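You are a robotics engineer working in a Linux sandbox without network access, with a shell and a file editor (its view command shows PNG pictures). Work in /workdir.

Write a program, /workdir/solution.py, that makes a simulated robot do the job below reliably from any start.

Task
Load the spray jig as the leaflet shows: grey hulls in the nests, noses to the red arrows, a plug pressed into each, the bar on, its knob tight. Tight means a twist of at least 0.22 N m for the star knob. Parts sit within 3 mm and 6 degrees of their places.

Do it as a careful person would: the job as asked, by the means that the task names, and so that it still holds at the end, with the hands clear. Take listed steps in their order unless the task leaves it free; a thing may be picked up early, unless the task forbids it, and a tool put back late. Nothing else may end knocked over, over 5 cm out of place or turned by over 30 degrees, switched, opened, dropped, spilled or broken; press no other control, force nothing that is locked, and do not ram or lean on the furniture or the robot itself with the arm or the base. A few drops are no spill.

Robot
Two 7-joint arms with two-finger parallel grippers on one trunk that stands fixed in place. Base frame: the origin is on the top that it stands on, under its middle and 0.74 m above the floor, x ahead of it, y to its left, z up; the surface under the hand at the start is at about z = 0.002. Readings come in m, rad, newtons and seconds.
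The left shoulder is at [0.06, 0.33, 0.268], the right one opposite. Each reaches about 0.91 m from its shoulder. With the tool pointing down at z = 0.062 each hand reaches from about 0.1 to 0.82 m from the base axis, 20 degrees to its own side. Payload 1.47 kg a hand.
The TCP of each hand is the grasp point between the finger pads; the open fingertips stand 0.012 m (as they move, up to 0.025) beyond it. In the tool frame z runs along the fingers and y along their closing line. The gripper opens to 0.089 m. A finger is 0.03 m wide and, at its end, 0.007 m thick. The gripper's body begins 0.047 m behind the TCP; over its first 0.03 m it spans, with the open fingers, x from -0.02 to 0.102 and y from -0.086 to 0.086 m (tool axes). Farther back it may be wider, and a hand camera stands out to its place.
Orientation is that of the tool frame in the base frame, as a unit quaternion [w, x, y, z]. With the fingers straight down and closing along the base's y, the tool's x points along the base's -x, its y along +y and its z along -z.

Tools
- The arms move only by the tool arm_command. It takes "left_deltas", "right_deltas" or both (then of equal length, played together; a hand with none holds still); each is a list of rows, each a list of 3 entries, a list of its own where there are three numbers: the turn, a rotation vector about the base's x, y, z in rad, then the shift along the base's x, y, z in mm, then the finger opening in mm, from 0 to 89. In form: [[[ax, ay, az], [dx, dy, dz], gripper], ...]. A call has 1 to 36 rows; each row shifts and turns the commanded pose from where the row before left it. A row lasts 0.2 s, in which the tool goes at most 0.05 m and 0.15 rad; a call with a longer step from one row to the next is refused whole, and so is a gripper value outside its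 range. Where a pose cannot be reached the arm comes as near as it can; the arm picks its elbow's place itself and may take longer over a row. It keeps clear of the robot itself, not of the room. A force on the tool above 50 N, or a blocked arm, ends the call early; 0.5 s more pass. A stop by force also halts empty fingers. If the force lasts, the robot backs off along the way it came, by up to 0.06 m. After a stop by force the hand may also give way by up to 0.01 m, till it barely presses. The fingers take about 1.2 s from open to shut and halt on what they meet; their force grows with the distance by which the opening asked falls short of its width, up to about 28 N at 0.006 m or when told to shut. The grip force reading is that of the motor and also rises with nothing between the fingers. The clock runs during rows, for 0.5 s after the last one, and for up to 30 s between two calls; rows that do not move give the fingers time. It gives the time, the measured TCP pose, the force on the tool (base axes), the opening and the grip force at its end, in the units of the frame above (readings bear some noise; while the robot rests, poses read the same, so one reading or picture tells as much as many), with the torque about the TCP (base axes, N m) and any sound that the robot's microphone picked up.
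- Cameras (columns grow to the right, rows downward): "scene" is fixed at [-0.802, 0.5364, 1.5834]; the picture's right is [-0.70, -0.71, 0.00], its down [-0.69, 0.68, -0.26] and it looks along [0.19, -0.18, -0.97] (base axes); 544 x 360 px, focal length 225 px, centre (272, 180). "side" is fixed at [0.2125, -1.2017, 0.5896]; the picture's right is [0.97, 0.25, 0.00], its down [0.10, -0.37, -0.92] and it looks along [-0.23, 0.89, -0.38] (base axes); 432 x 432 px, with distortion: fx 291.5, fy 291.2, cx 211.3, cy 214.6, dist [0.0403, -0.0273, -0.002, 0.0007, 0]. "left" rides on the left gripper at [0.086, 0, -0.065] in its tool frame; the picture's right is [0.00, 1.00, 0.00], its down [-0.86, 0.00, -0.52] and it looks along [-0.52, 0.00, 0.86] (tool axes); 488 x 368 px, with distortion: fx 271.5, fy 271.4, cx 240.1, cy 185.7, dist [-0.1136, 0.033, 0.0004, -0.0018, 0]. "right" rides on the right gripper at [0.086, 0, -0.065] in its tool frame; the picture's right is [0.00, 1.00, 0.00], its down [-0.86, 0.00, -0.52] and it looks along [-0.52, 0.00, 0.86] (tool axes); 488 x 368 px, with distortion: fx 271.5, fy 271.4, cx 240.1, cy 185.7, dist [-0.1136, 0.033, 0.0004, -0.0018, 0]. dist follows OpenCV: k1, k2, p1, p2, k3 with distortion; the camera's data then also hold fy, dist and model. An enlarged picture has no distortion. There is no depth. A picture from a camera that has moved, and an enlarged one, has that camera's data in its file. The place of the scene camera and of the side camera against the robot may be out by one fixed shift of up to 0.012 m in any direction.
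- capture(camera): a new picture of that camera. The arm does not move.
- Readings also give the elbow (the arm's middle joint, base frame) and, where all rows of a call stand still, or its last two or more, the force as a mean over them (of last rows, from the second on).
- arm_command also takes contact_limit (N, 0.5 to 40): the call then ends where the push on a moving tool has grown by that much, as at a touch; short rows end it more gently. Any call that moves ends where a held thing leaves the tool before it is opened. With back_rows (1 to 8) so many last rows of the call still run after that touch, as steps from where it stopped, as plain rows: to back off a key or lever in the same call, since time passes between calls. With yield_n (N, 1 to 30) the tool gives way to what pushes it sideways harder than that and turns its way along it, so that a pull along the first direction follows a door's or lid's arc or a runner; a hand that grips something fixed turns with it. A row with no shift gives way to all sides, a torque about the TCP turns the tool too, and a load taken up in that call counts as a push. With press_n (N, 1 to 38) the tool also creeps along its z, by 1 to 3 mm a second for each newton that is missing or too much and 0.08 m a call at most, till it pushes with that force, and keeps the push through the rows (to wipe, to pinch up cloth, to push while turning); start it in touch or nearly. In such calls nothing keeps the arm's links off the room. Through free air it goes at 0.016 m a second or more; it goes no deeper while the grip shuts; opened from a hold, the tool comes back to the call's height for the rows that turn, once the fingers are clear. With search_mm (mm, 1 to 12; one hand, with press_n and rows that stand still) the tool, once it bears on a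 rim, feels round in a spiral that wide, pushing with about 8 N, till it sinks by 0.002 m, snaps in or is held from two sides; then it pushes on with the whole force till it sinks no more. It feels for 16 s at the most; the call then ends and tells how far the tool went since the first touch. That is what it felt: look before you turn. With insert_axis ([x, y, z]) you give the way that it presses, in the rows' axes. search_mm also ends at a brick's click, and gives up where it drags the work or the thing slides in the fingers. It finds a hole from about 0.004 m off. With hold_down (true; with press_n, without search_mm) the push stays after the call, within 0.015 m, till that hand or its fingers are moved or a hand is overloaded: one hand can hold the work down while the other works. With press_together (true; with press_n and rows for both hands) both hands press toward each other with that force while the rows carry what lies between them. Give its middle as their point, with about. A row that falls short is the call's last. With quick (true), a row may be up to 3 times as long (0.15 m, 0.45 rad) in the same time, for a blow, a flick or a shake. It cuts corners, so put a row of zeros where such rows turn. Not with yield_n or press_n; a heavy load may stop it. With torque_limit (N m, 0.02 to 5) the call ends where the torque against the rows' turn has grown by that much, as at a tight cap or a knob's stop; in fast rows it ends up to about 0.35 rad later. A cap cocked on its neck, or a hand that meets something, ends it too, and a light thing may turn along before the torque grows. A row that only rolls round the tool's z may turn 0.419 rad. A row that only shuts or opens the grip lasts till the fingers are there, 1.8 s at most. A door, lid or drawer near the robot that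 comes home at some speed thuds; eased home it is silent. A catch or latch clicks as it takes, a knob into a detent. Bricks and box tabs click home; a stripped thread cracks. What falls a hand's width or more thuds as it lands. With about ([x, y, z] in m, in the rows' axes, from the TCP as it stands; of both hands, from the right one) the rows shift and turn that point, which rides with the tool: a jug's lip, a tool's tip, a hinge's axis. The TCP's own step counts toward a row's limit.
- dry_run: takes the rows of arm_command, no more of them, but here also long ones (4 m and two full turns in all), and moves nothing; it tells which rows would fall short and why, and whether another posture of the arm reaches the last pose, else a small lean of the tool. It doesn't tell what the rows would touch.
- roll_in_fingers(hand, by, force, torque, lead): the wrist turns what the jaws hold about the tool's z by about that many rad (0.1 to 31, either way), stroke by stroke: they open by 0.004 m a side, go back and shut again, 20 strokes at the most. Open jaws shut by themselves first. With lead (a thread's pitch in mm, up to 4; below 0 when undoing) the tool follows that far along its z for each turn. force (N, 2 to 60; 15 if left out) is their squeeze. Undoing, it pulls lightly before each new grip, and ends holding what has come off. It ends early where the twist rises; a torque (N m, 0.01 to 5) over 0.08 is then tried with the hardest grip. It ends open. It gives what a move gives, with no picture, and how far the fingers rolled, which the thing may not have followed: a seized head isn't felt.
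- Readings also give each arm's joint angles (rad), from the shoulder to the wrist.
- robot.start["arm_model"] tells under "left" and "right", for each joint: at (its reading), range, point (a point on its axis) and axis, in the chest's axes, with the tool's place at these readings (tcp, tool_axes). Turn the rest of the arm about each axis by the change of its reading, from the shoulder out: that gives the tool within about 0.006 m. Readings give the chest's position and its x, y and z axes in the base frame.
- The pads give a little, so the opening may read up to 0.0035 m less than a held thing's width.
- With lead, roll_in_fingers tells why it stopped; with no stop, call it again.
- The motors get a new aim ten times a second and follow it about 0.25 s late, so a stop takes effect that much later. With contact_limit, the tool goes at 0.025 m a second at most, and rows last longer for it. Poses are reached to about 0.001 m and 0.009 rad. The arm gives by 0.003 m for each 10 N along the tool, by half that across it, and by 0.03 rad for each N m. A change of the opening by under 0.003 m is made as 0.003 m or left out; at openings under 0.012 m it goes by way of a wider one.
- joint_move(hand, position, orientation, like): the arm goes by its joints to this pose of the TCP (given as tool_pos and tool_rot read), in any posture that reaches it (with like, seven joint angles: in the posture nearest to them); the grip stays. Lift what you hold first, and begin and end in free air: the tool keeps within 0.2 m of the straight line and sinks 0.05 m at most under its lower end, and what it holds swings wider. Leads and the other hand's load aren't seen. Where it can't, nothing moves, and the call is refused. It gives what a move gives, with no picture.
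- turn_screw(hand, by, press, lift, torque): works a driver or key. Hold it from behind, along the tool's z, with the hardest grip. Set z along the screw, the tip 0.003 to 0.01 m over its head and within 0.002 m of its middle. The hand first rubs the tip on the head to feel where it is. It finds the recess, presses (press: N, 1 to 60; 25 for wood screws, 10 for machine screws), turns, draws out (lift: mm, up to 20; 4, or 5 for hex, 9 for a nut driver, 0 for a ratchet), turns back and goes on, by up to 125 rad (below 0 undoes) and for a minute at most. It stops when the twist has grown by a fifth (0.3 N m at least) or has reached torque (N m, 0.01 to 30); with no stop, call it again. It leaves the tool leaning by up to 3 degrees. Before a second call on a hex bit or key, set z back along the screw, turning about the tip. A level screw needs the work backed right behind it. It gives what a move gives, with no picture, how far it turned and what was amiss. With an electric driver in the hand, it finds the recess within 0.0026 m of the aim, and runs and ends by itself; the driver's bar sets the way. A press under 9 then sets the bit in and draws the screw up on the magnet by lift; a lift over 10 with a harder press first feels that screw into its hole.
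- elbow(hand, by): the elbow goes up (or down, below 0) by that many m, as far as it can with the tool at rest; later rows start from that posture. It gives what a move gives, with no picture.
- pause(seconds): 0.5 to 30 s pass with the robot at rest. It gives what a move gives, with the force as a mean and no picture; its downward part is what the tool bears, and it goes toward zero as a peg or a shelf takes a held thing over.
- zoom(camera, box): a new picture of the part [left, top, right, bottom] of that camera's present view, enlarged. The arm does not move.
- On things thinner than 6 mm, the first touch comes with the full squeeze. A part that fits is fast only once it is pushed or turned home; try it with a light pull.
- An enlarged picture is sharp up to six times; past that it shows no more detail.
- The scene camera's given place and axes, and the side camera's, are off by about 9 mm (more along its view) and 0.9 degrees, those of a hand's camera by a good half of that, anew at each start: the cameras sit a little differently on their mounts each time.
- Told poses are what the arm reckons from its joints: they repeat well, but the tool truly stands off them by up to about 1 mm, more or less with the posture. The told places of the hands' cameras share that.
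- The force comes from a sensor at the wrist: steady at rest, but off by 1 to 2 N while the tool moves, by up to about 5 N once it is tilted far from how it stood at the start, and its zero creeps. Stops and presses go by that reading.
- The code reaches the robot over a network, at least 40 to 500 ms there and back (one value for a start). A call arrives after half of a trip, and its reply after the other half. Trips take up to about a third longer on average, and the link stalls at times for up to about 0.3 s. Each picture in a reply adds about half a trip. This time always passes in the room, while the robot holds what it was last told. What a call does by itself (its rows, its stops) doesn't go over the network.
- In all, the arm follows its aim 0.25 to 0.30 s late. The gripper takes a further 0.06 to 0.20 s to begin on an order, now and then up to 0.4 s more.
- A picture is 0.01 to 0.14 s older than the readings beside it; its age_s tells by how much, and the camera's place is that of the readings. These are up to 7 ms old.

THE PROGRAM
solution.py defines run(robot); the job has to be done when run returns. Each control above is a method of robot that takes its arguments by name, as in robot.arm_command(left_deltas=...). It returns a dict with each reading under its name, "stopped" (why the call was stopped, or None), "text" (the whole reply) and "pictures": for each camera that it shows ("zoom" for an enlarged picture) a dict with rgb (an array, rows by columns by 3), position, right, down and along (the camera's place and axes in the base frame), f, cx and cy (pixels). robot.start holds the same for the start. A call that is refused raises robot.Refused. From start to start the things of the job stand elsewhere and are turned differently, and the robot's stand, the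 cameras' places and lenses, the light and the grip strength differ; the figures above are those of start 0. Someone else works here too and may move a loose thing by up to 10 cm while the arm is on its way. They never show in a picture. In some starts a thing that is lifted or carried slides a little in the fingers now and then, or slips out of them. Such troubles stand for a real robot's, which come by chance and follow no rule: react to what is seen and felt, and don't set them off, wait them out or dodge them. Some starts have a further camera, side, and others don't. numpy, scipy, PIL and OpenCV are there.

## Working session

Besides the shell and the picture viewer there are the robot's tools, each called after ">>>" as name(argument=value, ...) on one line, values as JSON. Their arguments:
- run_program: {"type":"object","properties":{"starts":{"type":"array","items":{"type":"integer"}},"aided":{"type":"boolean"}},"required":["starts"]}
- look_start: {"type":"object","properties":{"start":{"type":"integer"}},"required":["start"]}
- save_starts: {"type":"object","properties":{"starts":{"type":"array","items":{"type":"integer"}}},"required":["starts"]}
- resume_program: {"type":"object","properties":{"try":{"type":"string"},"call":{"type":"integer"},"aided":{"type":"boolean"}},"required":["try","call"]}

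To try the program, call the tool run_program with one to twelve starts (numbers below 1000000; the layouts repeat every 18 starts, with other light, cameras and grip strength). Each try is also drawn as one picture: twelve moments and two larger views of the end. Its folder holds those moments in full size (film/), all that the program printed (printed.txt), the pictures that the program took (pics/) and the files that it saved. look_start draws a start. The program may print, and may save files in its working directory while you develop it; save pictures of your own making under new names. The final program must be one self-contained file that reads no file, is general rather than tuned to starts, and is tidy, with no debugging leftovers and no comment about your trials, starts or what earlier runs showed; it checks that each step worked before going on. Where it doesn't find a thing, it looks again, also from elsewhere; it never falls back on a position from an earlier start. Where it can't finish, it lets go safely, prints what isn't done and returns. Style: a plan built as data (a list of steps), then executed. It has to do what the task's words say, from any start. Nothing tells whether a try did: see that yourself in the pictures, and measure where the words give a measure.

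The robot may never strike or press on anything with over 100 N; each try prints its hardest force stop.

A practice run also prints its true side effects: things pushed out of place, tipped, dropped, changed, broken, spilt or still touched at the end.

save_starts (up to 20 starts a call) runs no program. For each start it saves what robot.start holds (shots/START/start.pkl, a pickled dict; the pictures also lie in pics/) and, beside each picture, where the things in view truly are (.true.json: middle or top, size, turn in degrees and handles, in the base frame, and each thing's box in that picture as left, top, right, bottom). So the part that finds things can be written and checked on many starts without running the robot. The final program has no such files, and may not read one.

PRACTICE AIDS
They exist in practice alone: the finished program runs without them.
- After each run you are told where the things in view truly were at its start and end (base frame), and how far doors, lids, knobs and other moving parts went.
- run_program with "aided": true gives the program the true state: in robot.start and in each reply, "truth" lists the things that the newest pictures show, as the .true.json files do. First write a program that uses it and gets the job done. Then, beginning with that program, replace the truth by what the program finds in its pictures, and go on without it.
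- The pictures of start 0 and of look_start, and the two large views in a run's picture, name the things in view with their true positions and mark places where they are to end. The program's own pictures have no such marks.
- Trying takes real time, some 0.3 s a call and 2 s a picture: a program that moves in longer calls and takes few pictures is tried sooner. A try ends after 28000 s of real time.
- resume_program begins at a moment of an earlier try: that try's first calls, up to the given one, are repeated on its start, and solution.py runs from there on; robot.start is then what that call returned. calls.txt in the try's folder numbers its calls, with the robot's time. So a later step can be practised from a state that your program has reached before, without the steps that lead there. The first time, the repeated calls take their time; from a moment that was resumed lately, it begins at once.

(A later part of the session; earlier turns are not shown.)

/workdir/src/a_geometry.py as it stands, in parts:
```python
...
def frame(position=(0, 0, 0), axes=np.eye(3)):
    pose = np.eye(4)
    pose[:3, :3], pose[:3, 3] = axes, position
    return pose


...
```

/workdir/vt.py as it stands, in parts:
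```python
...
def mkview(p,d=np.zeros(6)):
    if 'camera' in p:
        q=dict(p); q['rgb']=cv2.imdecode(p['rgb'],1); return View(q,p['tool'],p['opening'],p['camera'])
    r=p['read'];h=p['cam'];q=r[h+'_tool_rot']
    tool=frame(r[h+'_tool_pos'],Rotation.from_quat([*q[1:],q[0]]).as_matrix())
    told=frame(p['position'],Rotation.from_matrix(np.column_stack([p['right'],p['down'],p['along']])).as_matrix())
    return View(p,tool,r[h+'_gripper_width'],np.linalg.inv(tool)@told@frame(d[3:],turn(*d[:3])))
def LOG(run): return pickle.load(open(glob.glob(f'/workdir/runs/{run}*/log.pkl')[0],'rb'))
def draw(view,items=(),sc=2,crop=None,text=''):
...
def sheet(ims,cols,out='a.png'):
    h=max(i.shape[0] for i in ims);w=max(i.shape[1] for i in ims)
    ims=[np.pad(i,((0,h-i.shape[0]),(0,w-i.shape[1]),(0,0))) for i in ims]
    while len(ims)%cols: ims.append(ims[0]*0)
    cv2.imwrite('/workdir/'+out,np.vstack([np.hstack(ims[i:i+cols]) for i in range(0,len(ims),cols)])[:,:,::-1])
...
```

```bash
cd /workdir && grep -n -v '^   ' runs/019_start1/printed.txt | cut -c1-200; ./L 019_start1 385 490
```

```text
11:done: jig located with the right camera
22:done: jig located with the left camera
57:done: hull in nest 2
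111:hull in nest 1: the hull does not go onto its seat
154:done: hull in nest 1
190:done: hull in nest 3
223:done: hull in nest 4
263:done: plug in hull 3
301:done: plug in hull 4
343:done: plug in hull 2
382:done: plug in hull 1
394:bar on its posts: the bar has been moved
430:bar on its posts: the bar is not on its seat
451:CRASH Traceback (most recent call last):
452:  File "solution.py", line 1266, in run
455:  File "solution.py", line 1178, in run
458:  File "solution.py", line 1126, in lay_bar
460:  File "solution.py", line 1086, in load
462:  File "solution.py", line 994, in pick
465:  File "solution.py", line 945, in search
467:  File "solution.py", line 890, in overlook
470:  File "solution.py", line 885, in look_at
473:  File "solution.py", line 746, in travel
480:  File "solution.py", line 1210, in call
488:Refused: it found no way there; nothing moved
489:
490:END real 596s cpu 28s robot 525s calls 297 pics 96
 sight plug [311.6 -119.4 3.0] yaw 0.0 agree 0.71 | true [0.317, -0.109, 0.033] yaw -21.0 tilt 0 err [-5.4 -10.4 -21. ]
 sight plug [309.8 -39.4 3.5] yaw 0.0 agree 0.97 | true [0.316, -0.035, 0.033] yaw -19.0 tilt 0 err [-6.2 -4.4 -20.5]
 sight plug [309.5 58.7 3.4] yaw 0.0 agree 0.85 | true [0.316, 0.056, 0.033] yaw 158.0 tilt 0 err [-6.5 2.7 -20.6]
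 sight plug [308.8 138.4 3.1] yaw 0.0 agree 0.88 | true [0.316, 0.129, 0.033] yaw -143.0 tilt 0 err [-7.2 9.4 -20.9]
 sight bar [453.9 -2.9 2.5] yaw -86.9 agree 1.00 | true [0.455, -0.004, 0.008] yaw -87.0 tilt 0 err [-1.1 1.1 0.5]
 #256 451s l set_fingers<pick<load<lay_bar [343.9 46.4 249.2] [135.5 22.9 0.1] F[0.0, 0.3, 0.1] w35.5 
 #257 453s l travel<pick<load<lay_bar [454. -2.1 104.5] [93.1 11.9 0.1] F[0.2, 0.0, 0.3] w35.5 
 #258 pic81 l look<pick<load<lay_bar
 sight bar [455.9 -18.8 1.0] yaw -87.0 agree 0.78 | true [0.455, -0.004, 0.008] yaw -87.0 tilt 0 err [0.9 -14.8 -1. ]
bar on its posts: the bar has been moved
 #259 456s l follow<recover [453.9 -2.2 105. ] [93.3 12. 0. ] F[0.2, -0.1, 0.5] w35.5 
 #260 458s l travel<look_at<overlook<search [410.8 29.3 251.5] [140.1 23. 0.2] F[0.1, 0.2, 0.0] w35.5 
 #261 pic82 l look<look_at<overlook<search
 sight plug [306.6 -119.4 3.1] yaw 0.0 agree 0.76 | true [0.317, -0.109, 0.033] yaw -21.0 tilt 0 err [-10.4 -10.4 -20.9]
 sight plug [303.9 -39.5 2.9] yaw 0.0 agree 0.76 | true [0.316, -0.035, 0.033] yaw -19.0 tilt 0 err [-12.1 -4.5 -21.1]
 sight plug [303.0 59.3 3.2] yaw 0.0 agree 0.78 | true [0.316, 0.056, 0.033] yaw 158.0 tilt 0 err [-13. 3.3 -20.8]
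 sight plug [303.7 137.9 3.1] yaw 0.0 agree 0.89 | true [0.316, 0.129, 0.033] yaw -143.0 tilt 0 err [-12.3 8.9 -20.9]
 sight bar [454.4 -3.5 1.4] yaw -86.8 agree 1.00 | true [0.455, -0.004, 0.008] yaw -87.0 tilt 0 err [-0.6 0.5 -0.6]
 #262 461s l set_fingers<pick<load<lay_bar [410.9 29.3 251.5] [139.9 23. 0.1] F[0.1, 0.1, 0.0] w25.6 
 #263 463s l travel<pick<load<lay_bar [455. -3.9 102.2] [93. -0.1 0.1] F[0.1, 0.1, 0.6] w25.6 
 #264 pic83 l look<pick<load<lay_bar
 sight bar [455.3 -3.0 1.4] yaw -87.0 agree 1.00 | true [0.455, -0.004, 0.008] yaw -87.0 tilt 0 err [0.3 1. -0.6]
 #265 466s l follow<pick<load<lay_bar [455.1 -2.7 60.4] [93.1 0. 0. ] F[0.2, -0.2, 0.5] w25.6 
 #266 pic84 l look<pick<load<lay_bar
 fit track bar x1 [455.2 -2.1 0.5] yaw -87.0 moved [-0. 0.9 -0.9] agree [1.0] | true [0.455, -0.004, 0.008] yaw -87.0 tilt 0 err [0.2 1.9 -1.5]
 fit track bar x2 [455.2 -2.4 1.0] yaw -87.0 moved [-0. 0.5 -0.5] agree [1.0, 1.0] | true [0.455, -0.004, 0.008] yaw -87.0 tilt 0 err [0.2 1.6 -1. ]
 #267 470s l feel<pick<load<lay_bar [455.3 -2.8 29.2] [93.1 0. 0. ] F[0.1, 0.0, 0.4] w25.6 
 #268 pic85 l look<pick<load<lay_bar
 fit track bar x1 [455.0 -1.4 0.6] yaw -87.0 moved [-0.2 1.1 -0.4] agree [1.0] | true [0.455, -0.004, 0.008] yaw -87.0 tilt 0 err [0. 2.6 -1.4]
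 fit track bar x3 [455.2 -2.2 0.8] yaw -87.0 moved [-0. 0.3 -0.1] agree [1.0, 1.0, 1.0] | true [0.455, -0.004, 0.008] yaw -87.0 tilt 0 err [0.2 1.8 -1.2]
 #269 472s l set_fingers<pick<load<lay_bar [455.2 -2.9 29.2] [93.1 0. 0. ] F[0.0, 0.0, 0.3] w19.9 
 #270 pic86 l look<see_grip<pick<load
 fit see_grip bar x1 [455.4 -1.3 0.5] yaw -86.4 up(0.0,-0.1,1.00) moved [0.2 0.8 -0.3] agree [1.0] | true [0.455, -0.004, 0.008] yaw -87.0 tilt 0 err [0.4 2.6 -1.5]
 #271 475s l follow<pick<load<lay_bar [455. -2.7 106.3] [93.1 0. 0. ] F[0.2, -0.3, -2.0] w19.9 
 #272 pic87 l look<see_grip<regard<pick
 fit see_grip bar x1 [455.1 -1.1 77.6] yaw -86.4 up(0.0,-0.1,1.00) moved [0.2 0.8 -0.3] agree [0.97] | true [0.455, -0.003, 0.085] yaw -87.0 tilt 0 err [0.1 1.9 -1.4]
 #273 478s l travel<bring<insert<load [313.8 10.5 106.4] [90.2 -0. 0.2] F[-0.1, -0.2, -1.8] w19.9 
 #274 pic88 l look<see_grip<regard<bring
 fit see_grip bar x1 [314.0 12.1 77.6] yaw -89.3 up(0.2,-0.1,1.00) moved [0.2 0.9 -0.4] agree [0.86] | true [0.314, 0.01, 0.085] yaw -90.0 tilt 0 err [-0. 2.1 -1.4]
 #275 480s l follow<touch_down<insert<load [314.7 10.4 97.5] [90.6 0.1 0.1] F[0.2, 0.2, -1.7] w19.9 
 #276 484s l feel<touch_down<insert<load [314.9 9.9 70.4] [90.4 -0. 0.2] F[0.2, 0.0, -1.3] w19.9 TOUCH 
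 #277 486s l set_fingers<release<lay_bar [315. 9.8 70.4] [90.4 -0. 0.2] F[0.0, 0.0, 0.3] w30.8 
 #278 488s l follow<release<lay_bar [314.8 9.9 102.5] [90.4 -0. 0.2] F[0.0, -0.2, 0.1] w30.8 
 #279 pic89 l look<inspect<lay_bar
 fit inspect bar x1 [315.2 8.7 43.3] yaw -89.3 moved [0.5 -2.3 0. ] agree [0.86] | true [0.315, 0.009, 0.048] yaw -90.0 tilt 0 err [0.2 -0.3 1.3]
bar on its posts: the bar is not on its seat
 #280 490s l follow<recover [314.8 9.9 102.5] [90.4 -0. 0.2] F[0.0, 0.0, 0.1] w30.8 
 #281 492s l travel<look_at<overlook<search [278. 49.8 248.8] [128.3 23.2 -0.1] F[0.2, -0.1, 0.1] w30.8 
 #282 pic90 l look<look_at<overlook<search
 #283 495s l travel<look_at<overlook<search [344.3 46.4 248.9] [135.4 22.8 -0. ] F[0.0, -0.3, 0.0] w30.8 
 #284 pic91 l look<look_at<overlook<search
 #285 500s l travel<look_at<overlook<search [101.2 18.5 249.2] [166.4 23. 0. ] F[0.2, 0.0, -0.2] w30.8 
 #286 pic92 l look<look_at<overlook<search
 sight knob [24.4 -183.0 1.9] yaw -7.5 agree 0.94 | true [0.022, -0.182, 0.011] yaw 49.0 tilt 0 err [2.4 -1. 1.4]
 #287 505s l travel<park<use<look_at [349.8 441.6 249.8] [-159. 0.1 0.2] F[0.0, -0.1, 0.3] w30.8 
 #288 507s r travel<look_at<overlook<search [276.5 -337.3 241.6] [178.3 23.1 -0.2] F[1.1, -0.4, 0.2] w60.4 
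 #289 pic93 r look<look_at<overlook<search
 #290 511s r travel<park<use<look_at [350.1 -419.5 249.6] [162.8 -0.3 -0.2] F[-0.1, 0.2, 0.1] w60.4 
 #291 513s l travel<look_at<overlook<search [278.8 351.7 248.5] [-173.3 23. 0.1] F[-0.2, 0.2, 0.1] w30.8 
 #292 pic94 l look<look_at<overlook<search
 #293 516s l travel<park<use<look_at [350.7 441.2 249.8] [-158.8 -0.2 -0.2] F[0.0, -0.2, 0.1] w30.8 
 #294 520s r travel<look_at<overlook<search [156.9 -205.4 241.8] [-48.3 22.9 0.3] F[-1.6, 0.7, -0.5] w60.4 
 #295 pic95 r look<look_at<overlook<search
 sight knob [23.3 -182.9 1.8] yaw -8.1 agree 0.97 | true [0.022, -0.182, 0.011] yaw 49.0 tilt 0 err [1.3 -0.9 1.3]
 #296 525s r travel<park<use<look_at [350.6 -419.4 249.8] [162.9 -0. -0.2] F[-0.4, 0.1, 0.4] w60.4 
 #297 joint_move REFUSED it found no way there; nothing moved
CRASH Traceback (most recent call last):
 File "solution.py", line 1266, in run
 _run(_Proxy(robot))
 ~~~~^^^^^^^^^^^^^^^
 File "solution.py", line 1178, in run
 step.action(job, *step.arguments)
 ~~~~~~~~~~~^^^^^^^^^^^^^^^^^^^^^^
 File "solution.py", line 1126, in lay_bar
 arm = self.load(BAR, seat, (-0.13, 0, 0))
 File "solution.py", line 1086, in load
 arm = self.pick(shape, seat, carry(self.jig, near))
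 File "solution.py", line 994, in pick
 arm, own, grasp = self.choose(shape, self.search(shape, near), seat)
 ~~~~~~~~~~~^^^^^^^^^^^^^
 File "solution.py", line 945, in search
 view = self.overlook(arm, spot, 0.34)
 File "solution.py", line 890, in overlook
 return self.look_at(arm, spot, distance, angles)
 ~~~~~~~~~~~~^^^^^^^^^^^^^^^^^^^^^^^^^^^^^
 File "solution.py", line 885, in look_at
 self.use(arm).travel(poses, self.blocks())
 ~~~~~~~~~~~~~~~~~~~~^^^^^^^^^^^^^^^^^^^^^^
 File "solution.py", line 746, in travel
 self.arrive(pose, self.read(self.robot.joint_move(
 ~~~~~~~~~~~~~~~~~~~~~^
 hand=self.name, position=pose[:3, 3].tolist(), orientation=[w, x, y, z],
 ^^^^^^^^^^^^^^^^^^^^^^^^^^^^^^^^^^^^^^^^^^^^^^^^^^^^^^^^^^^^^^^^^^^^^^^^
 like=angles.tolist())))
 ^^^^^^^^^^^^^^^^^^^^^
 File "solution.py", line 1210, in call
 try: r = f(**a)
 ~^^^^^
 ~~~~~~~~~~~~^^
Refused: it found no way there; nothing moved

END real 596s cpu 28s robot 525s calls 297 pics 96
```

```bash
cd /workdir && ./L 019_start1 58 130
```

```text
 #39 76s l travel<look_at<overlook<search [278.6 351.4 249.5] [-173.4 23. 0.2] F[0.2, 0.1, 0.6] w61.2 
 #40 pic16 l look<look_at<overlook<search
 sight hull [317.3 48.7 3.2] yaw -179.7 agree 0.81 | true [0.319, 0.056, 0.021] yaw -89.0 tilt 0 err [1.3 -7.3 -7.1]
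 sight hull [365.7 367.9 5.0] yaw 159.3 agree 0.88 | true [0.37, 0.366, 0.017] yaw -111.0 tilt 0 err [-1.5 0.8 -1.2]
 sight plug [225.9 336.8 2.6] yaw 0.0 agree 0.73 | true [0.227, 0.338, 0.015] yaw -113.0 tilt 0 err [-1.1 -1.2 -3.4]
 sight plug [257.4 413.4 2.1] yaw 0.0 agree 1.00 | true [0.259, 0.413, 0.015] yaw -113.0 tilt 0 err [-1.6 0.4 -3.9]
 #41 79s l set_fingers<pick<load<nest_hull [278.6 351.3 249.2] [-173.4 22.9 0. ] F[-0.2, 0.1, 0.1] w65.2 
 #42 81s l travel<pick<load<nest_hull [389.1 359.6 97.2] [159.6 0. 0. ] F[-0.1, 0.0, 0.1] w65.2 
 #43 pic17 l look<pick<load<nest_hull
 sight hull [365.5 368.4 5.1] yaw 159.5 agree 0.97 | true [0.37, 0.366, 0.017] yaw -111.0 tilt 0 err [-1.6 1.4 -1.2]
 #44 84s l follow<pick<load<nest_hull [388.8 359.6 56.8] [159.6 0.1 -0.1] F[0.0, 0.1, 0.4] w65.2 
 #45 pic18 l look<pick<load<nest_hull
 fit track hull x1 [365.5 367.8 5.7] yaw 159.6 moved [-0.1 -0.6 0.6] agree [0.97] | true [0.37, 0.366, 0.017] yaw -111.0 tilt 0 err [-1.7 0.8 -0.6]
 fit track hull x2 [365.7 368.1 5.7] yaw 159.4 moved [0.2 -0.4 0.6] agree [0.94, 0.97] | true [0.37, 0.366, 0.017] yaw -111.0 tilt 0 err [-1.5 1. -0.5]
 #46 87s l feel<pick<load<nest_hull [389.3 358.6 35.5] [159.1 0. 0. ] F[0.1, 0.2, 0.3] w65.2 
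 #47 pic19 l look<pick<load<nest_hull
 fit track hull x1 [365.3 367.8 5.5] yaw 159.5 moved [-0.4 -0.3 -0.2] agree [0.97] | true [0.37, 0.366, 0.017] yaw -111.0 tilt 0 err [-1.9 0.7 -0.7]
 fit track hull x3 [365.6 367.8 5.7] yaw 159.5 moved [-0.1 -0.3 0. ] agree [0.81, 0.97, 0.96] | true [0.37, 0.366, 0.017] yaw -111.0 tilt 0 err [-1.6 0.8 -0.5]
 #48 90s l set_fingers<pick<load<nest_hull [389.4 358.7 35.8] [159.1 0.1 -0. ] F[0.1, 0.2, 0.4] w50.0 
 #49 pic20 l look<see_grip<pick<load
 fit see_grip hull x1 [365.5 367.9 5.7] yaw 159.6 up(-0.2,0.0,1.00) moved [-0.1 0.1 -0. ] agree [0.95] | true [0.37, 0.366, 0.017] yaw -111.0 tilt 0 err [-1.7 0.9 -0.6]
 #50 93s l follow<pick<load<nest_hull [389.5 359. 108. ] [159.1 0.1 -0. ] F[0.0, -0.1, -0.6] w49.6 
 #51 pic21 l look<see_grip<regard<pick
 fit see_grip hull x1 [365.7 368.2 78.0] yaw 159.5 up(-0.2,0.1,1.00) moved [0.1 0.1 0. ] agree [0.95] | true [0.37, 0.366, 0.089] yaw -111.0 tilt 0 err [-1.5 1.1 -0.3]
 #52 96s l travel<bring<insert<load [338.9 131.1 107.3] [-179.8 -0.1 -0. ] F[-0.1, 0.0, -0.5] w49.6 
 #53 pic22 l look<see_grip<regard<bring
 fit see_grip hull x1 [313.5 131.1 77.5] yaw -179.3 up(-0.1,-0.0,1.00) moved [0.2 0.1 0.1] agree [0.89] | true [0.318, 0.131, 0.089] yaw -90.0 tilt 0 err [-1.5 0.2 -0.8]
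 #54 99s l follow<touch_down<insert<load [339. 131.1 48.7] [-179.3 0.2 0.1] F[0.0, 0.0, -0.4] w49.6 
 #55 101s l feel<touch_down<insert<load [339.9 130.5 44.4] [-179.4 0. 0. ] F[-0.1, 0.2, 1.2] w49.6 TOUCH 
 #56 102s l follow<insert<load<nest_hull [339.3 131.2 45.8] [-179.4 0.2 0.1] F[-0.2, 0.0, -0.6] w49.6 
 #57 104s l follow<touch_down<insert<load [338.8 130.3 46.7] [-179.4 0.2 0.1] F[0.1, 0.2, -0.6] w49.6 
 #58 106s l feel<touch_down<insert<load [338.5 130.6 45. ] [-179.4 0.1 0. ] F[-0.3, 0.4, 0.4] w49.6 TOUCH 
 #59 107s l follow<insert<load<nest_hull [338.5 130.6 46.4] [-179.4 0.2 0.1] F[0.2, 0.1, -0.4] w49.6 
 #60 109s l follow<touch_down<insert<load [339.6 131.8 47.4] [-179.7 0.1 0.2] F[0.0, -2.1, 0.7] w49.6 
 #61 110s l feel<touch_down<insert<load [339.2 131.7 46.4] [-179.5 -0.2 0.1] F[-0.2, -1.3, 0.1] w49.6 TOUCH 
 #62 112s l follow<insert<load<nest_hull [339.7 131.6 48.5] [-179.5 0. -0.5] F[0.2, 0.1, -0.4] w49.6 
 #63 114s l follow<touch_down<insert<load [339. 132.3 48.5] [-178.9 0.3 -0.3] F[-0.2, -0.1, -0.6] w49.6 
 #64 116s l feel<touch_down<insert<load [339.7 130.7 43.6] [-178.7 0.2 -0.1] F[0.6, -0.4, 0.5] w49.6 TOUCH 
 #65 117s l follow<insert<load<nest_hull [338.8 131.2 45.5] [-178.7 0.3 -0.2] F[-0.2, 0.0, -0.5] w49.6 
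 #66 119s l follow<touch_down<insert<load [339. 131.2 46.6] [179.8 0.1 0.3] F[0.0, -1.2, 0.0] w49.6 
 #67 120s l feel<touch_down<insert<load [339.2 130.7 43.4] [179.8 0. 0.3] F[0.7, -0.5, 0.6] w49.6 TOUCH 
 #68 122s l follow<insert<load<nest_hull [338.6 130.9 45.1] [-180. 0.1 0.5] F[-0.7, -2.6, -1.2] w49.6 
 #69 124s l follow<touch_down<insert<load [339.3 130. 45.6] [180. 0.3 0. ] F[0.0, -0.2, -0.4] w49.6 
 #70 125s l feel<touch_down<insert<load [339.5 130.1 42.7] [-179.5 -0.1 -0.2] F[0.4, 0.7, 0.4] w49.6 TOUCH 
 #71 127s l follow<insert<load<nest_hull [339.5 130. 45.3] [-179.5 -0.1 -0.2] F[0.1, 0.1, -0.5] w49.6 
 #72 128s l follow<touch_down<insert<load [338.4 131.3 45.2] [-179.4 0.5 0.2] F[-0.4, -3.0, -0.9] w49.6 
 #73 130s l feel<touch_down<insert<load [339.2 131.1 44.1] [-179.7 0.7 0.6] F[0.3, -2.7, -1.2] w49.6 TOUCH 
 #74 132s l follow<insert<load<nest_hull [339. 131.4 46.1] [-179.3 0.6 0.2] F[0.2, -2.8, -1.5] w49.6 
 #75 133s l follow<touch_down<insert<load [338.9 129.6 45. ] [-179.9 -0.1 -0.7] F[-0.1, 0.4, -0.5] w49.6 
 #76 135s l feel<touch_down<insert<load [339.6 129.5 43.3] [-179.8 -0.3 -0.5] F[-0.2, 0.3, -0.5] w49.6 TOUCH 
 #77 137s l follow<insert<load<nest_hull [339.6 129.6 44.7] [-179.8 -0.5 -0.3] F[-0.1, 0.1, -0.5] w49.6 
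 #78 138s l follow<touch_down<insert<load [339.4 133.1 46.9] [-179.2 0.2 0.2] F[0.1, -1.1, 2.5] w49.6 
 #79 140s l feel<touch_down<insert<load [339.4 133.6 46.1] [-179.2 0.1 0. ] F[0.1, -0.2, 0.2] w49.6 TOUCH 
hull in nest 1: the hull does not go onto its seat
 #80 142s l follow<recover [338.4 134.2 108. ] [-179.2 0.3 0.1] F[0.1, 0.2, -0.6] w49.6 
 #81 144s l travel<bring<put_aside<recover [388.8 359.2 108.1] [159.6 0. 0. ] F[-0.5, 0.0, -1.1] w49.6 
 #82 pic23 l look<see_grip<regard<bring
 fit see_grip hull x1 [365.1 368.0 75.7] yaw 160.3 up(-0.0,-0.0,1.00) moved [0.3 -0.1 -2.4] agree [0.93] | true [0.37, 0.367, 0.087] yaw -110.0 tilt 0 err [-2.1 -0. -0.6]
 #83 147s l follow<put_aside<recover [389. 358.8 72.8] [159.3 0.1 0.1] F[-0.1, 0.1, -1.0] w49.6 
 #84 150s l feel<put_aside<recover [389.6 359.2 38.2] [159.3 0.1 0.1] F[-0.2, 0.0, 0.6] w49.6 TOUCH 
 #85 152s l set_fingers<release<put_aside<recover [389.6 359.2 38.1] [159.3 0.1 0.1] F[-0.1, 0.1, 0.0] w60.0 
 #86 154s l follow<release<put_aside<recover [389. 359.1 98.9] [159.3 0.1 0.1] F[0.1, 0.1, 0.1] w60.0 
 #87 156s l follow<recover [388.9 359.1 98.7] [159.3 0.1 0.1] F[0.2, 0.1, 0.2] w60.0 
 #88 158s l travel<look_at<overlook<search [313. 358. 254.5] [-172.8 23.2 -0. ] F[-0.3, 0.1, -0.5] w60.0 
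 #89 pic24 l look<look_at<overlook<search
 sight hull [317.5 48.3 3.2] yaw -179.6 agree 0.78 | true [0.319, 0.056, 0.021] yaw -89.0 tilt 0 err [1.5 -7.7 -7.1]
 sight hull [366.8 368.1 5.0] yaw 160.1 agree 0.91 | true [0.37, 0.367, 0.017] yaw -111.0 tilt 0 err [-0.4 0.1 -1.3]
 sight plug [226.4 336.2 2.5] yaw 0.0 agree 0.69 | true [0.227, 0.338, 0.015] yaw -113.0 tilt 0 err [-0.6 -1.8 -3.5]
 sight plug [258.2 412.5 2.6] yaw 0.0 agree 0.73 | true [0.259, 0.413, 0.015] yaw -113.0 tilt 0 err [-0.8 -0.5 -3.4]
 #90 161s l set_fingers<pick<load<nest_hull [313.2 357.9 254.5] [-172.9 23.1 -0.1] F[-0.3, 0.0, -0.3] w65.2 
 #91 163s l travel<pick<load<nest_hull [390.6 359.9 97.5] [160. -0.3 0.2] F[-0.2, 0.2, 0.4] w65.2 
 #92 pic25 l look<pick<load<nest_hull
 sight hull [365.8 368.3 5.0] yaw 159.8 agree 0.98 | true [0.37, 0.367, 0.017] yaw -111.0 tilt 0 err [-1.3 0.3 -1.2]
```

```bash
cd /workdir && grep -n -v '^   ' runs/019_start6/printed.txt | grep -v '^[0-9]*:  ' | cut -c1-200; ./L 019_start6 262 286;  grep -n -v '^   ' runs/019_start9/printed.txt | grep -v '^[0-9]*:  ' | cut -c1-200; grep -h CAL runs/019*/printed.txt
```

```text
11:done: jig located with the right camera
22:done: jig located with the left camera
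56:done: hull in nest 2
89:done: hull in nest 1
128:done: hull in nest 3
181:hull in nest 4: the hull does not go onto its seat
226:done: hull in nest 4
278:done: plug in hull 3
286:CRASH Traceback (most recent call last):
315:Refused: it found no way there; nothing moved
316:
317:END real 321s cpu 13s robot 294s calls 194 pics 57
 #175 264s r follow<insert<load<press_plug [366.8 -81.6 68.2] [-150.9 -23.6 -0.1] F[0.4, 0.1, 0.1] w26.0 
 #176 266s r follow<touch_down<insert<load [365.2 -82.7 68. ] [-150.5 -24.2 0.4] F[0.6, 0.2, 0.3] w26.0 
 #177 267s r feel<touch_down<insert<load [365.5 -82.5 66.2] [-150.5 -24.2 0.4] F[0.6, 0.2, 1.1] w26.0 TOUCH 
 #178 268s r follow<insert<load<press_plug [365.4 -82.4 68.1] [-150.5 -24.2 0.4] F[0.5, 0.1, 0.1] w26.0 
 #179 270s r follow<touch_down<insert<load [364.6 -85.1 68. ] [-151. -23.3 -0.2] F[0.4, 0.3, 0.1] w26.0 
 #180 272s r feel<touch_down<insert<load [365.3 -85.5 60.5] [-151. -23.3 -0.1] F[-0.1, 0.3, 1.6] w26.0 TOUCH 
 #181 273s r set_fingers<release<press_plug [365.3 -85.6 60.4] [-151. -23.3 -0.1] F[0.4, 0.3, 0.4] w36.7 
 #182 275s r follow<release<press_plug [365.4 -85.8 106.9] [-151. -23.3 -0.2] F[0.4, 0.3, 0.2] w36.7 
 #183 277s r set_fingers<press_plug [365.4 -85.8 106.8] [-151. -23.3 -0.2] F[0.5, 0.2, 0.2] w0.0 
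 #184 278s r travel<press_plug [365.3 -85. 102.4] [-141.2 0.1 -0.1] F[-0.5, -0.4, 0.1] w0.0 
 #185 280s r follow<press_plug [365.3 -84.9 72.2] [-141.3 -0.1 -0.1] F[-0.1, -0.1, 0.4] w0.0 
 #186 284s r feel<press_plug [365.8 -84.4 67.2] [-141.3 -0.1 -0.1] F[-0.6, -0.3, 1.8] w0.0 TOUCH {'heard': 'snap'}
 #187 285s r follow<press_plug [365.1 -85.6 101.9] [-141.3 0.1 0.4] F[-0.5, -0.1, 0.1] w0.0 
 #188 287s r set_fingers<press_plug [365.1 -85.6 101.8] [-141.3 -0. 0.4] F[-0.5, -0.1, 0.0] w59.5 
 #189 pic55 r look<inspect<press_plug
 fit inspect plug x1 [365.8 -85.7 24.1] yaw -179.5 moved [0.4 -0.7 0. ] agree [0.91] | true [0.366, -0.085, 0.033] yaw -40.0 tilt 0 err [-0.2 -0.7 0.1]
done: plug in hull 3
 #190 290s r travel<look_at<overlook<search [327.8 -381.6 244.7] [169.4 22.9 -0.2] F[-0.2, 0.1, 0.2] w59.5 
 #191 pic56 r look<look_at<overlook<search
 sight hull [362.9 -154.2 3.0] yaw -180.0 agree 0.78 | true [0.369, -0.16, 0.021] yaw -90.0 tilt 0 err [-3.1 5.8 -7.3]
 sight plug [203.1 -334.6 2.7] yaw 0.0 agree 0.73 | true [0.205, -0.334, 0.015] yaw -98.0 tilt 0 err [-1.9 -0.6 -3.3]
 #192 293s r travel<park<use<pick [350.4 -470.7 249.9] [154.2 -0.2 -0.1] F[-0.1, -0.1, 0.3] w59.5 
 #193 294s l set_fingers<pick<load<press_plug [349.7 389.4 249.9] [-168.7 0.1 -0.1] F[-0.1, -0.2, -0.3] w42.0 
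 #194 joint_move REFUSED it found no way there; nothing moved
CRASH Traceback (most recent call last):
11:done: jig located with the right camera
22:done: jig located with the left camera
58:done: hull in nest 2
93:done: hull in nest 1
150:hull in nest 3: the hull does not go onto its seat
193:done: hull in nest 3
228:done: hull in nest 4
255:plug in hull 3: the right arm can't get there
290:plug in hull 3: the right arm can't get there
325:plug in hull 3: the right arm can't get there
361:plug in hull 3: the right arm can't get there
371:Not done: plug in hull 3; plug in hull 4; plug in hull 2; plug in hull 1; bar on its posts; knob tight; hands clear
372:END real 399s cpu 17s robot 350s calls 232 pics 76
      CAL [ 83.4   2.5 -65.5] [-2.3 -2.6  9.3] [314.7 59.2 0.6] yaw 179.7 up(0.0,0.0,1.00) res [0.2 0.1 0.1 0.2 0.1 0.1 0.  0.  0.3 0.  0.1 0.1 0.1 0.1]
      CAL [ 83.4  -5.5 -62.5] [ 4.5 14.  -5. ] [314.8 61.1 -0.0] yaw -179.6 up(0.0,0.0,1.00) res [0.8 0.5 0.3 0.5 0.3 0.3 0.3 1.1 0.4 0.1 0.5 0.5 0.4 0.5]
      CAL [ 94.3  -0.6 -67. ] [-0.7 -6.6  3.2] [314.5 9.6 0.1] yaw 180.0 up(0.0,0.0,1.00) res [0.1 0.  0.1 0.1 0.1 0.1 0.1 0.1 0.3 0.1 0.1 0.1 0.1 0.1]
      CAL [ 85.   -3.5 -62.9] [-2.9  6.6 -5.5] [314.6 10.9 0.3] yaw -179.5 up(0.0,0.0,1.00) res [0.5 0.1 0.1 0.2 0.3 0.3 0.1 0.4 0.  0.  0.  0.  0.2 0.2]
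      CAL [ 89.8  -1.4 -65.9] [ 0.6  8.  -7.2] [365.0 -39.0 -0.1] yaw -179.5 up(0.0,0.0,1.00) res [0.1 0.1 0.1 0.2 0.1 0.1 0.1 0.2 0.1 0.1 0.1 0.1 0.2]
      CAL [ 94.2   2.6 -66.6] [ 6.1  4.5 11. ] [364.8 -40.4 0.1] yaw 180.0 up(0.0,0.0,1.00) res [0.1 0.1 0.1 0.1 0.2 0.2 0.1 0.2 0.1 0.2 0.5 0.1 0.2]
      CAL [ 86.3   2.9 -69.4] [ 5.  -1.4  4.5] [364.4 109.4 -0.7] yaw 179.8 up(0.0,0.0,1.00) res [0.1 0.1 0.  0.1 0.2 0.2 0.1 0.3 0.4 0.1 0.2 0.2 0.1 0.2]
      CAL [ 80.6   4.5 -61.8] [ 1.7 -2.5 -0.9] [365.5 110.1 0.3] yaw -179.7 up(0.0,0.0,1.00) res [0.1 0.  0.1 0.1 0.1 0.1 0.1 0.1 0.  0.1 0.2 0.1 0.1 0.1]
```

```bash
cd /workdir && W=170 ./L 019_start6 146 186;  W=170 ./L 019_start9 116 156
```

```text
 #92 140s r set_fingers<pick<load<nest_hull [308.3 -350.1 38.2] [174.1 -12. 0.2] F[0.0, 0.1, 0.5] w49.5 
 #93 pic36 r look<see_grip<pick<load
 fit see_grip hull x1 [328.9 -352.7 5.1] yaw -5.7 up(0.1,0.1,1.00) moved [-0. -0.4 -0.2] agree [0.88] | true [0.324, -0.352, 0.017] yaw 84.0 tilt 0 err [1.9 -0.4 -1.2]
 #94 143s r follow<pick<load<nest_hull [307.7 -349.3 111.6] [174.6 -11.8 0.3] F[0.0, 0.0, -0.5] w49.5 
 #95 pic37 r look<see_grip<regard<pick
 fit see_grip hull x1 [328.5 -351.8 78.5] yaw -5.1 up(-0.1,0.3,1.00) moved [0.1 -0.4 -0.2] agree [0.87] | true [0.324, -0.351, 0.09] yaw 85.0 tilt 0 err [1.5 -0.5 -0.7]
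 #96 147s r travel<bring<insert<load [386.5 -158.4 110.9] [0.5 -11.8 0.1] F[-0.1, -0.1, -0.6] w49.5 
 #97 pic38 r look<see_grip<regard<bring
 fit see_grip hull x1 [367.3 -158.2 78.0] yaw -179.4 up(-3.5,-0.1,1.00) moved [1.6 0.3 -0. ] agree [0.8] | true [0.369, -0.159, 0.089] yaw -90.0 tilt 1 err [0.7 0.8 -0.1]
 #98 149s r follow<touch_down<insert<load [387.8 -158.4 49.4] [0.5 -8.4 -0.1] F[-0.1, 0.2, -0.7] w49.5 
 #99 151s r feel<touch_down<insert<load [388.3 -158.7 47.4] [0.5 -8.4 -0.1] F[-0.2, 0.1, -0.7] w49.5 TOUCH 
 #100 152s r follow<insert<load<nest_hull [388. -158.8 49.2] [0.5 -8.4 -0.1] F[-0.3, 0.2, -0.7] w49.5 
 #101 153s r follow<touch_down<insert<load [387. -160.4 49.6] [0.4 -8.4 -0.1] F[-0.1, 0.1, -0.9] w49.5 
 #102 155s r feel<touch_down<insert<load [386.6 -159.8 43.8] [0.9 -8.4 -0.1] F[-0.6, -0.1, 1.2] w49.5 TOUCH 
 #103 157s r follow<insert<load<nest_hull [386.9 -159.7 45.7] [0.9 -8.4 -0.1] F[-0.2, 0.1, -0.7] w49.5 
 #104 158s r follow<touch_down<insert<load [386.5 -158.9 45.6] [0.4 -8.3 -0.4] F[-0.9, -2.7, -0.8] w49.5 
 #105 160s r feel<touch_down<insert<load [387. -158.7 44.1] [0.1 -8.5 -0.4] F[-0.3, -3.1, 0.9] w49.5 TOUCH 
 #106 161s r follow<insert<load<nest_hull [387. -158.8 45.4] [0.4 -8.3 -0.1] F[0.1, -2.8, -1.3] w49.5 
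 #107 162s r follow<touch_down<insert<load [387.2 -159.3 45.6] [1.6 -8.1 0. ] F[0.9, -4.4, -1.3] w49.5 
 #108 164s r feel<touch_down<insert<load [386.9 -159.7 43.8] [1.7 -8.3 0.2] F[0.2, -3.1, 0.5] w49.5 TOUCH 
 #109 165s r follow<insert<load<nest_hull [386.7 -159.5 44.3] [1.6 -8.3 0.1] F[0.1, -4.2, -1.9] w49.5 
 #110 166s r follow<touch_down<insert<load [386.2 -158.7 45.3] [-0.3 -8.4 -0.1] F[-0.7, -3.7, -1.3] w49.5 
 #111 168s r feel<touch_down<insert<load [386.6 -158.9 44.2] [-0.2 -8.4 -0.3] F[0.3, -3.0, -1.1] w49.5 TOUCH 
 #112 169s r follow<insert<load<nest_hull [386.5 -158.8 44.7] [-0.2 -8.3 -0.6] F[0.2, -4.5, -2.3] w49.5 
 #113 171s r follow<touch_down<insert<load [388.1 -158.8 47.3] [0.7 -8.5 0.4] F[0.0, 0.1, -0.5] w49.5 
 #114 172s r feel<touch_down<insert<load [387.7 -159.2 46.2] [0.6 -8.5 0.3] F[0.3, -1.3, -1.1] w49.5 TOUCH 
 #115 173s r follow<insert<load<nest_hull [388. -158.6 48.2] [0.7 -8.5 0.4] F[-0.1, 0.1, -0.5] w49.5 
 #116 175s r follow<touch_down<insert<load [387.6 -156.6 49. ] [0.7 -8.5 0.4] F[-0.2, -0.2, -0.6] w49.5 
 #117 176s r feel<touch_down<insert<load [387.7 -156.7 47.6] [0.7 -8.5 0.4] F[-0.4, -0.2, 0.3] w49.5 TOUCH 
 #118 177s r follow<insert<load<nest_hull [387.3 -156.8 49.6] [0.7 -8.5 0.4] F[-0.2, 0.1, -0.7] w49.5 
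 #119 179s r follow<touch_down<insert<load [387.2 -161.9 50.1] [0.4 -8.3 -0.3] F[-0.2, 0.1, -0.7] w49.5 
 #120 180s r feel<touch_down<insert<load [387.6 -161.2 47.5] [0.4 -8.3 -0.3] F[-0.6, 1.1, -0.1] w49.5 TOUCH 
 #121 182s r follow<insert<load<nest_hull [386.7 -161.7 49.3] [0.2 -8.3 -0.2] F[0.0, 0.1, -0.8] w49.5 
 #122 183s r follow<touch_down<insert<load [386.7 -156.2 50. ] [0.7 -8.1 -0.2] F[-0.1, -0.1, -0.6] w49.5 
 #123 184s r feel<touch_down<insert<load [386.8 -155.9 48. ] [0.7 -8.5 0.1] F[0.1, 0.0, 0.0] w49.5 TOUCH 
hull in nest 4: the hull does not go onto its seat
 #124 186s r follow<recover [386.9 -156.4 109.5] [0.7 -8.4 -0.1] F[-0.3, 0.1, -0.8] w49.5 
 #125 190s r travel<bring<put_aside<recover [308. -349.6 109.5] [174.4 -8.5 -0.2] F[0.1, 0.2, -0.6] w49.5 
 #126 pic39 r look<see_grip<regard<bring
 fit see_grip hull x1 [330.6 -352.1 77.6] yaw -5.4 up(-3.2,0.1,1.00) moved [1.7 -0.6 -0.3] agree [0.92] | true [0.326, -0.351, 0.089] yaw 84.0 tilt 4 err [1.1 -0.8 -0.8]
 #127 192s r follow<put_aside<recover [308.5 -349.9 73.1] [174. -11.5 0.1] F[0.0, 0.1, -0.5] w49.5 
 #70 pic28 r look<see_grip<pick<load
 fit see_grip hull x1 [475.1 -260.6 5.2] yaw 177.9 up(-0.3,-0.3,1.00) moved [-0.5 0.2 -0.4] agree [0.96] | true [0.479, -0.261, 0.017] yaw -92.0 tilt 0 err [-1. 0.2 -1. ]
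 #71 112s r follow<pick<load<nest_hull [500.8 -262.1 108.1] [178.3 0.1 -0.3] F[0.0, 0.0, -1.3] w49.5 
 #72 pic29 r look<see_grip<regard<pick
 fit see_grip hull x1 [475.4 -261.0 77.6] yaw 178.0 up(-0.2,-0.3,1.00) moved [-0.7 0.2 -0.5] agree [0.96] | true [0.479, -0.261, 0.089] yaw -92.0 tilt 0 err [-0.7 -0.2 -0
 #73 115s r travel<bring<insert<load [389.1 64. 108. ] [179.5 -0.1 0. ] F[0.2, 0.0, -1.2] w49.5 
 #74 pic30 r look<see_grip<regard<bring
 fit see_grip hull x1 [363.7 64.3 77.7] yaw 179.2 up(-0.1,0.0,1.00) moved [-0.5 0.1 -0.3] agree [0.97] | true [0.367, 0.064, 0.089] yaw -91.0 tilt 0 err [-0.3 0.3 -0.5]
 #75 117s r follow<touch_down<insert<load [388.6 62.2 47.2] [-179.9 0.3 0.1] F[0.1, -0.2, -1.0] w49.5 
 #76 119s r feel<touch_down<insert<load [388.9 63.5 42.6] [-179.9 0.2 0.1] F[-0.2, -0.1, -0.2] w49.5 TOUCH 
 #77 120s r follow<insert<load<nest_hull [388.7 63.7 44.4] [-179.9 0.3 0.1] F[0.1, 0.1, -1.3] w49.5 
 #78 122s r follow<touch_down<insert<load [388.8 62. 45.4] [179.5 0.3 0.1] F[0.1, 0.6, -0.7] w49.5 
 #79 123s r feel<touch_down<insert<load [388.8 63.1 42.5] [179.7 -0. -0.3] F[0.5, 2.6, -0.7] w49.5 TOUCH 
 #80 124s r follow<insert<load<nest_hull [388.3 62.7 43.7] [179.5 0.1 -0.3] F[0.3, 2.5, -1.8] w49.5 
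 #81 126s r follow<touch_down<insert<load [389.4 63. 44.6] [-180. 0.1 0.3] F[0.1, 0.2, -1.0] w49.5 
 #82 128s r feel<touch_down<insert<load [390.2 63.9 41.7] [179.5 0. 0.1] F[-0.1, 0.0, -0.3] w49.5 TOUCH 
 #83 129s r follow<insert<load<nest_hull [389.9 63.7 43.4] [179.5 0. 0.2] F[0.1, 0.2, -1.2] w49.5 
 #84 131s r follow<touch_down<insert<load [388.6 63.8 43.7] [-179.2 -0. 0.1] F[0.3, 0.7, -0.9] w49.5 
 #85 132s r feel<touch_down<insert<load [388.6 63.9 42.1] [-179.2 -0.1 0.1] F[0.2, -0.2, 0.1] w49.5 TOUCH 
 #86 134s r follow<insert<load<nest_hull [388.2 63.8 43.8] [-179.4 0.1 0. ] F[-0.1, 2.6, -1.0] w49.5 
 #87 135s r follow<touch_down<insert<load [389.4 62.2 44.8] [179.1 0.1 -0.1] F[0.0, 0.1, -1.2] w49.5 
 #88 136s r feel<touch_down<insert<load [389.2 63.5 42.2] [179.2 -0. -0.1] F[0.3, 0.3, 0.0] w49.5 TOUCH 
 #89 138s r follow<insert<load<nest_hull [388.9 62.6 43.7] [179.1 0.1 -0.1] F[-0.4, 0.3, -1.4] w49.5 
 #90 139s r follow<touch_down<insert<load [389.1 61.6 45.1] [179.3 0.1 -0.3] F[0.2, 2.5, 0.2] w49.5 
 #91 141s r feel<touch_down<insert<load [389.3 62.2 43.7] [179.2 -0.1 -0.5] F[0.1, 3.2, -2.2] w49.5 TOUCH 
 #92 142s r follow<insert<load<nest_hull [388.7 61.5 46.3] [179.7 0.3 0.1] F[0.0, 0.3, -0.8] w49.5 
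 #93 144s r follow<touch_down<insert<load [389. 64.4 46.1] [-179.8 0.3 0.1] F[-0.1, 0.1, -1.0] w49.5 
 #94 145s r feel<touch_down<insert<load [389.2 64.4 42.7] [-179.8 0.3 0.1] F[0.2, 0.0, 0.0] w49.5 TOUCH 
 #95 147s r follow<insert<load<nest_hull [389.1 64.3 44.1] [-179.8 0.3 0.1] F[0.0, -0.1, -1.0] w49.5 
 #96 148s r follow<touch_down<insert<load [389.3 60.6 45.1] [179.5 -0.1 0.1] F[0.4, 0.3, 0.0] w49.5 
 #97 150s r feel<touch_down<insert<load [388.8 60.4 44.4] [179.7 -0.3 0.2] F[0.4, 0.0, -1.2] w49.5 TOUCH 
 #98 151s r follow<insert<load<nest_hull [388.8 61.1 46.8] [179.7 0.2 0.2] F[0.0, -0.2, -1.1] w49.5 
 #99 152s r follow<touch_down<insert<load [388.7 66.4 46.7] [179.7 0.2 -0.2] F[0.2, 0.2, -0.9] w49.5 
 #100 154s r feel<touch_down<insert<load [388.8 66.9 44.6] [179.8 0.2 -0.2] F[0.0, 0.1, -0.2] w49.5 TOUCH 
hull in nest 3: the hull does not go onto its seat
 #101 156s r follow<recover [389. 66.4 108.4] [179.8 0.5 0.1] F[0.1, -0.2, -1.0] w49.5 
 #102 158s r travel<bring<put_aside<recover [500.5 -262.2 107.9] [178.1 0.1 0.2] F[0.0, -0.1, -1.0] w49.5 
 #103 pic31 r look<see_grip<regard<bring
 fit see_grip hull x1 [475.3 -261.4 76.8] yaw 177.9 up(-0.7,0.3,1.00) moved [-0.5 0.1 -1. ] agree [0.97] | true [0.479, -0.261, 0.089] yaw -92.0 tilt 1 err [-0.9 -0.5 -1.
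 #104 160s r follow<put_aside<recover [500.4 -260.7 70.6] [178.1 0. 0.1] F[0.1, 0.1, -0.9] w49.5 
 #105 164s r feel<put_aside<recover [500.6 -261. 36.2] [178.1 -0.1 0.1] F[-0.2, -0.2, 0.2] w49.5 TOUCH 
```

```bash
cd /workdir && cat > t_n.py <<'E'
from vt import *
L=LOG('019_start9')
ims=[]
for i in (2,6,30,15):
    v=mkview(L[i]); ims.append(draw(v,sc=2,text=f"{i} {L[i]['tag']}"))
sheet(ims,2)
print(L[2].keys())
for i in (1,2,3,5,6,7):
    p=L[i]; told=frame(p['position'],Rotation.from_matrix(np.column_stack([p['right'],p['down'],p['along']])).as_matrix())
    c=np.linalg.inv(p['tool'])@told
    print(i,p['age_s'],(c[:3,3]*1000).round(2),Rotation.from_matrix(c[:3,:3]).as_rotvec().round(4))
E
python3 t_n.py
```

```text
dict_keys(['position', 'right', 'down', 'along', 'f', 'cx', 'cy', 'fy', 'dist', 'model', 'age_s', 'rgb', 'cam', 'n', 'tag', 'truth', 'tool', 'opening', 'camera', 'jig', 'held', 'grip'])
1 0.107 [ 86.79  -0.42 -65.07] [-0.4253 -0.4254  1.5258]
2 0.114 [ 87.18   0.73 -65.24] [-0.4277 -0.4272  1.53  ]
3 0.084 [ 86.21   1.18 -65.82] [-0.4259 -0.4286  1.5301]
5 0.096 [ 85.13   0.57 -64.32] [-0.4245 -0.4256  1.5272]
6 0.1 [ 86.04  -0.86 -64.35] [-0.4251 -0.4262  1.5307]
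7 0.083 [ 87.21  -0.11 -63.89] [-0.4267 -0.4262  1.5285]
```

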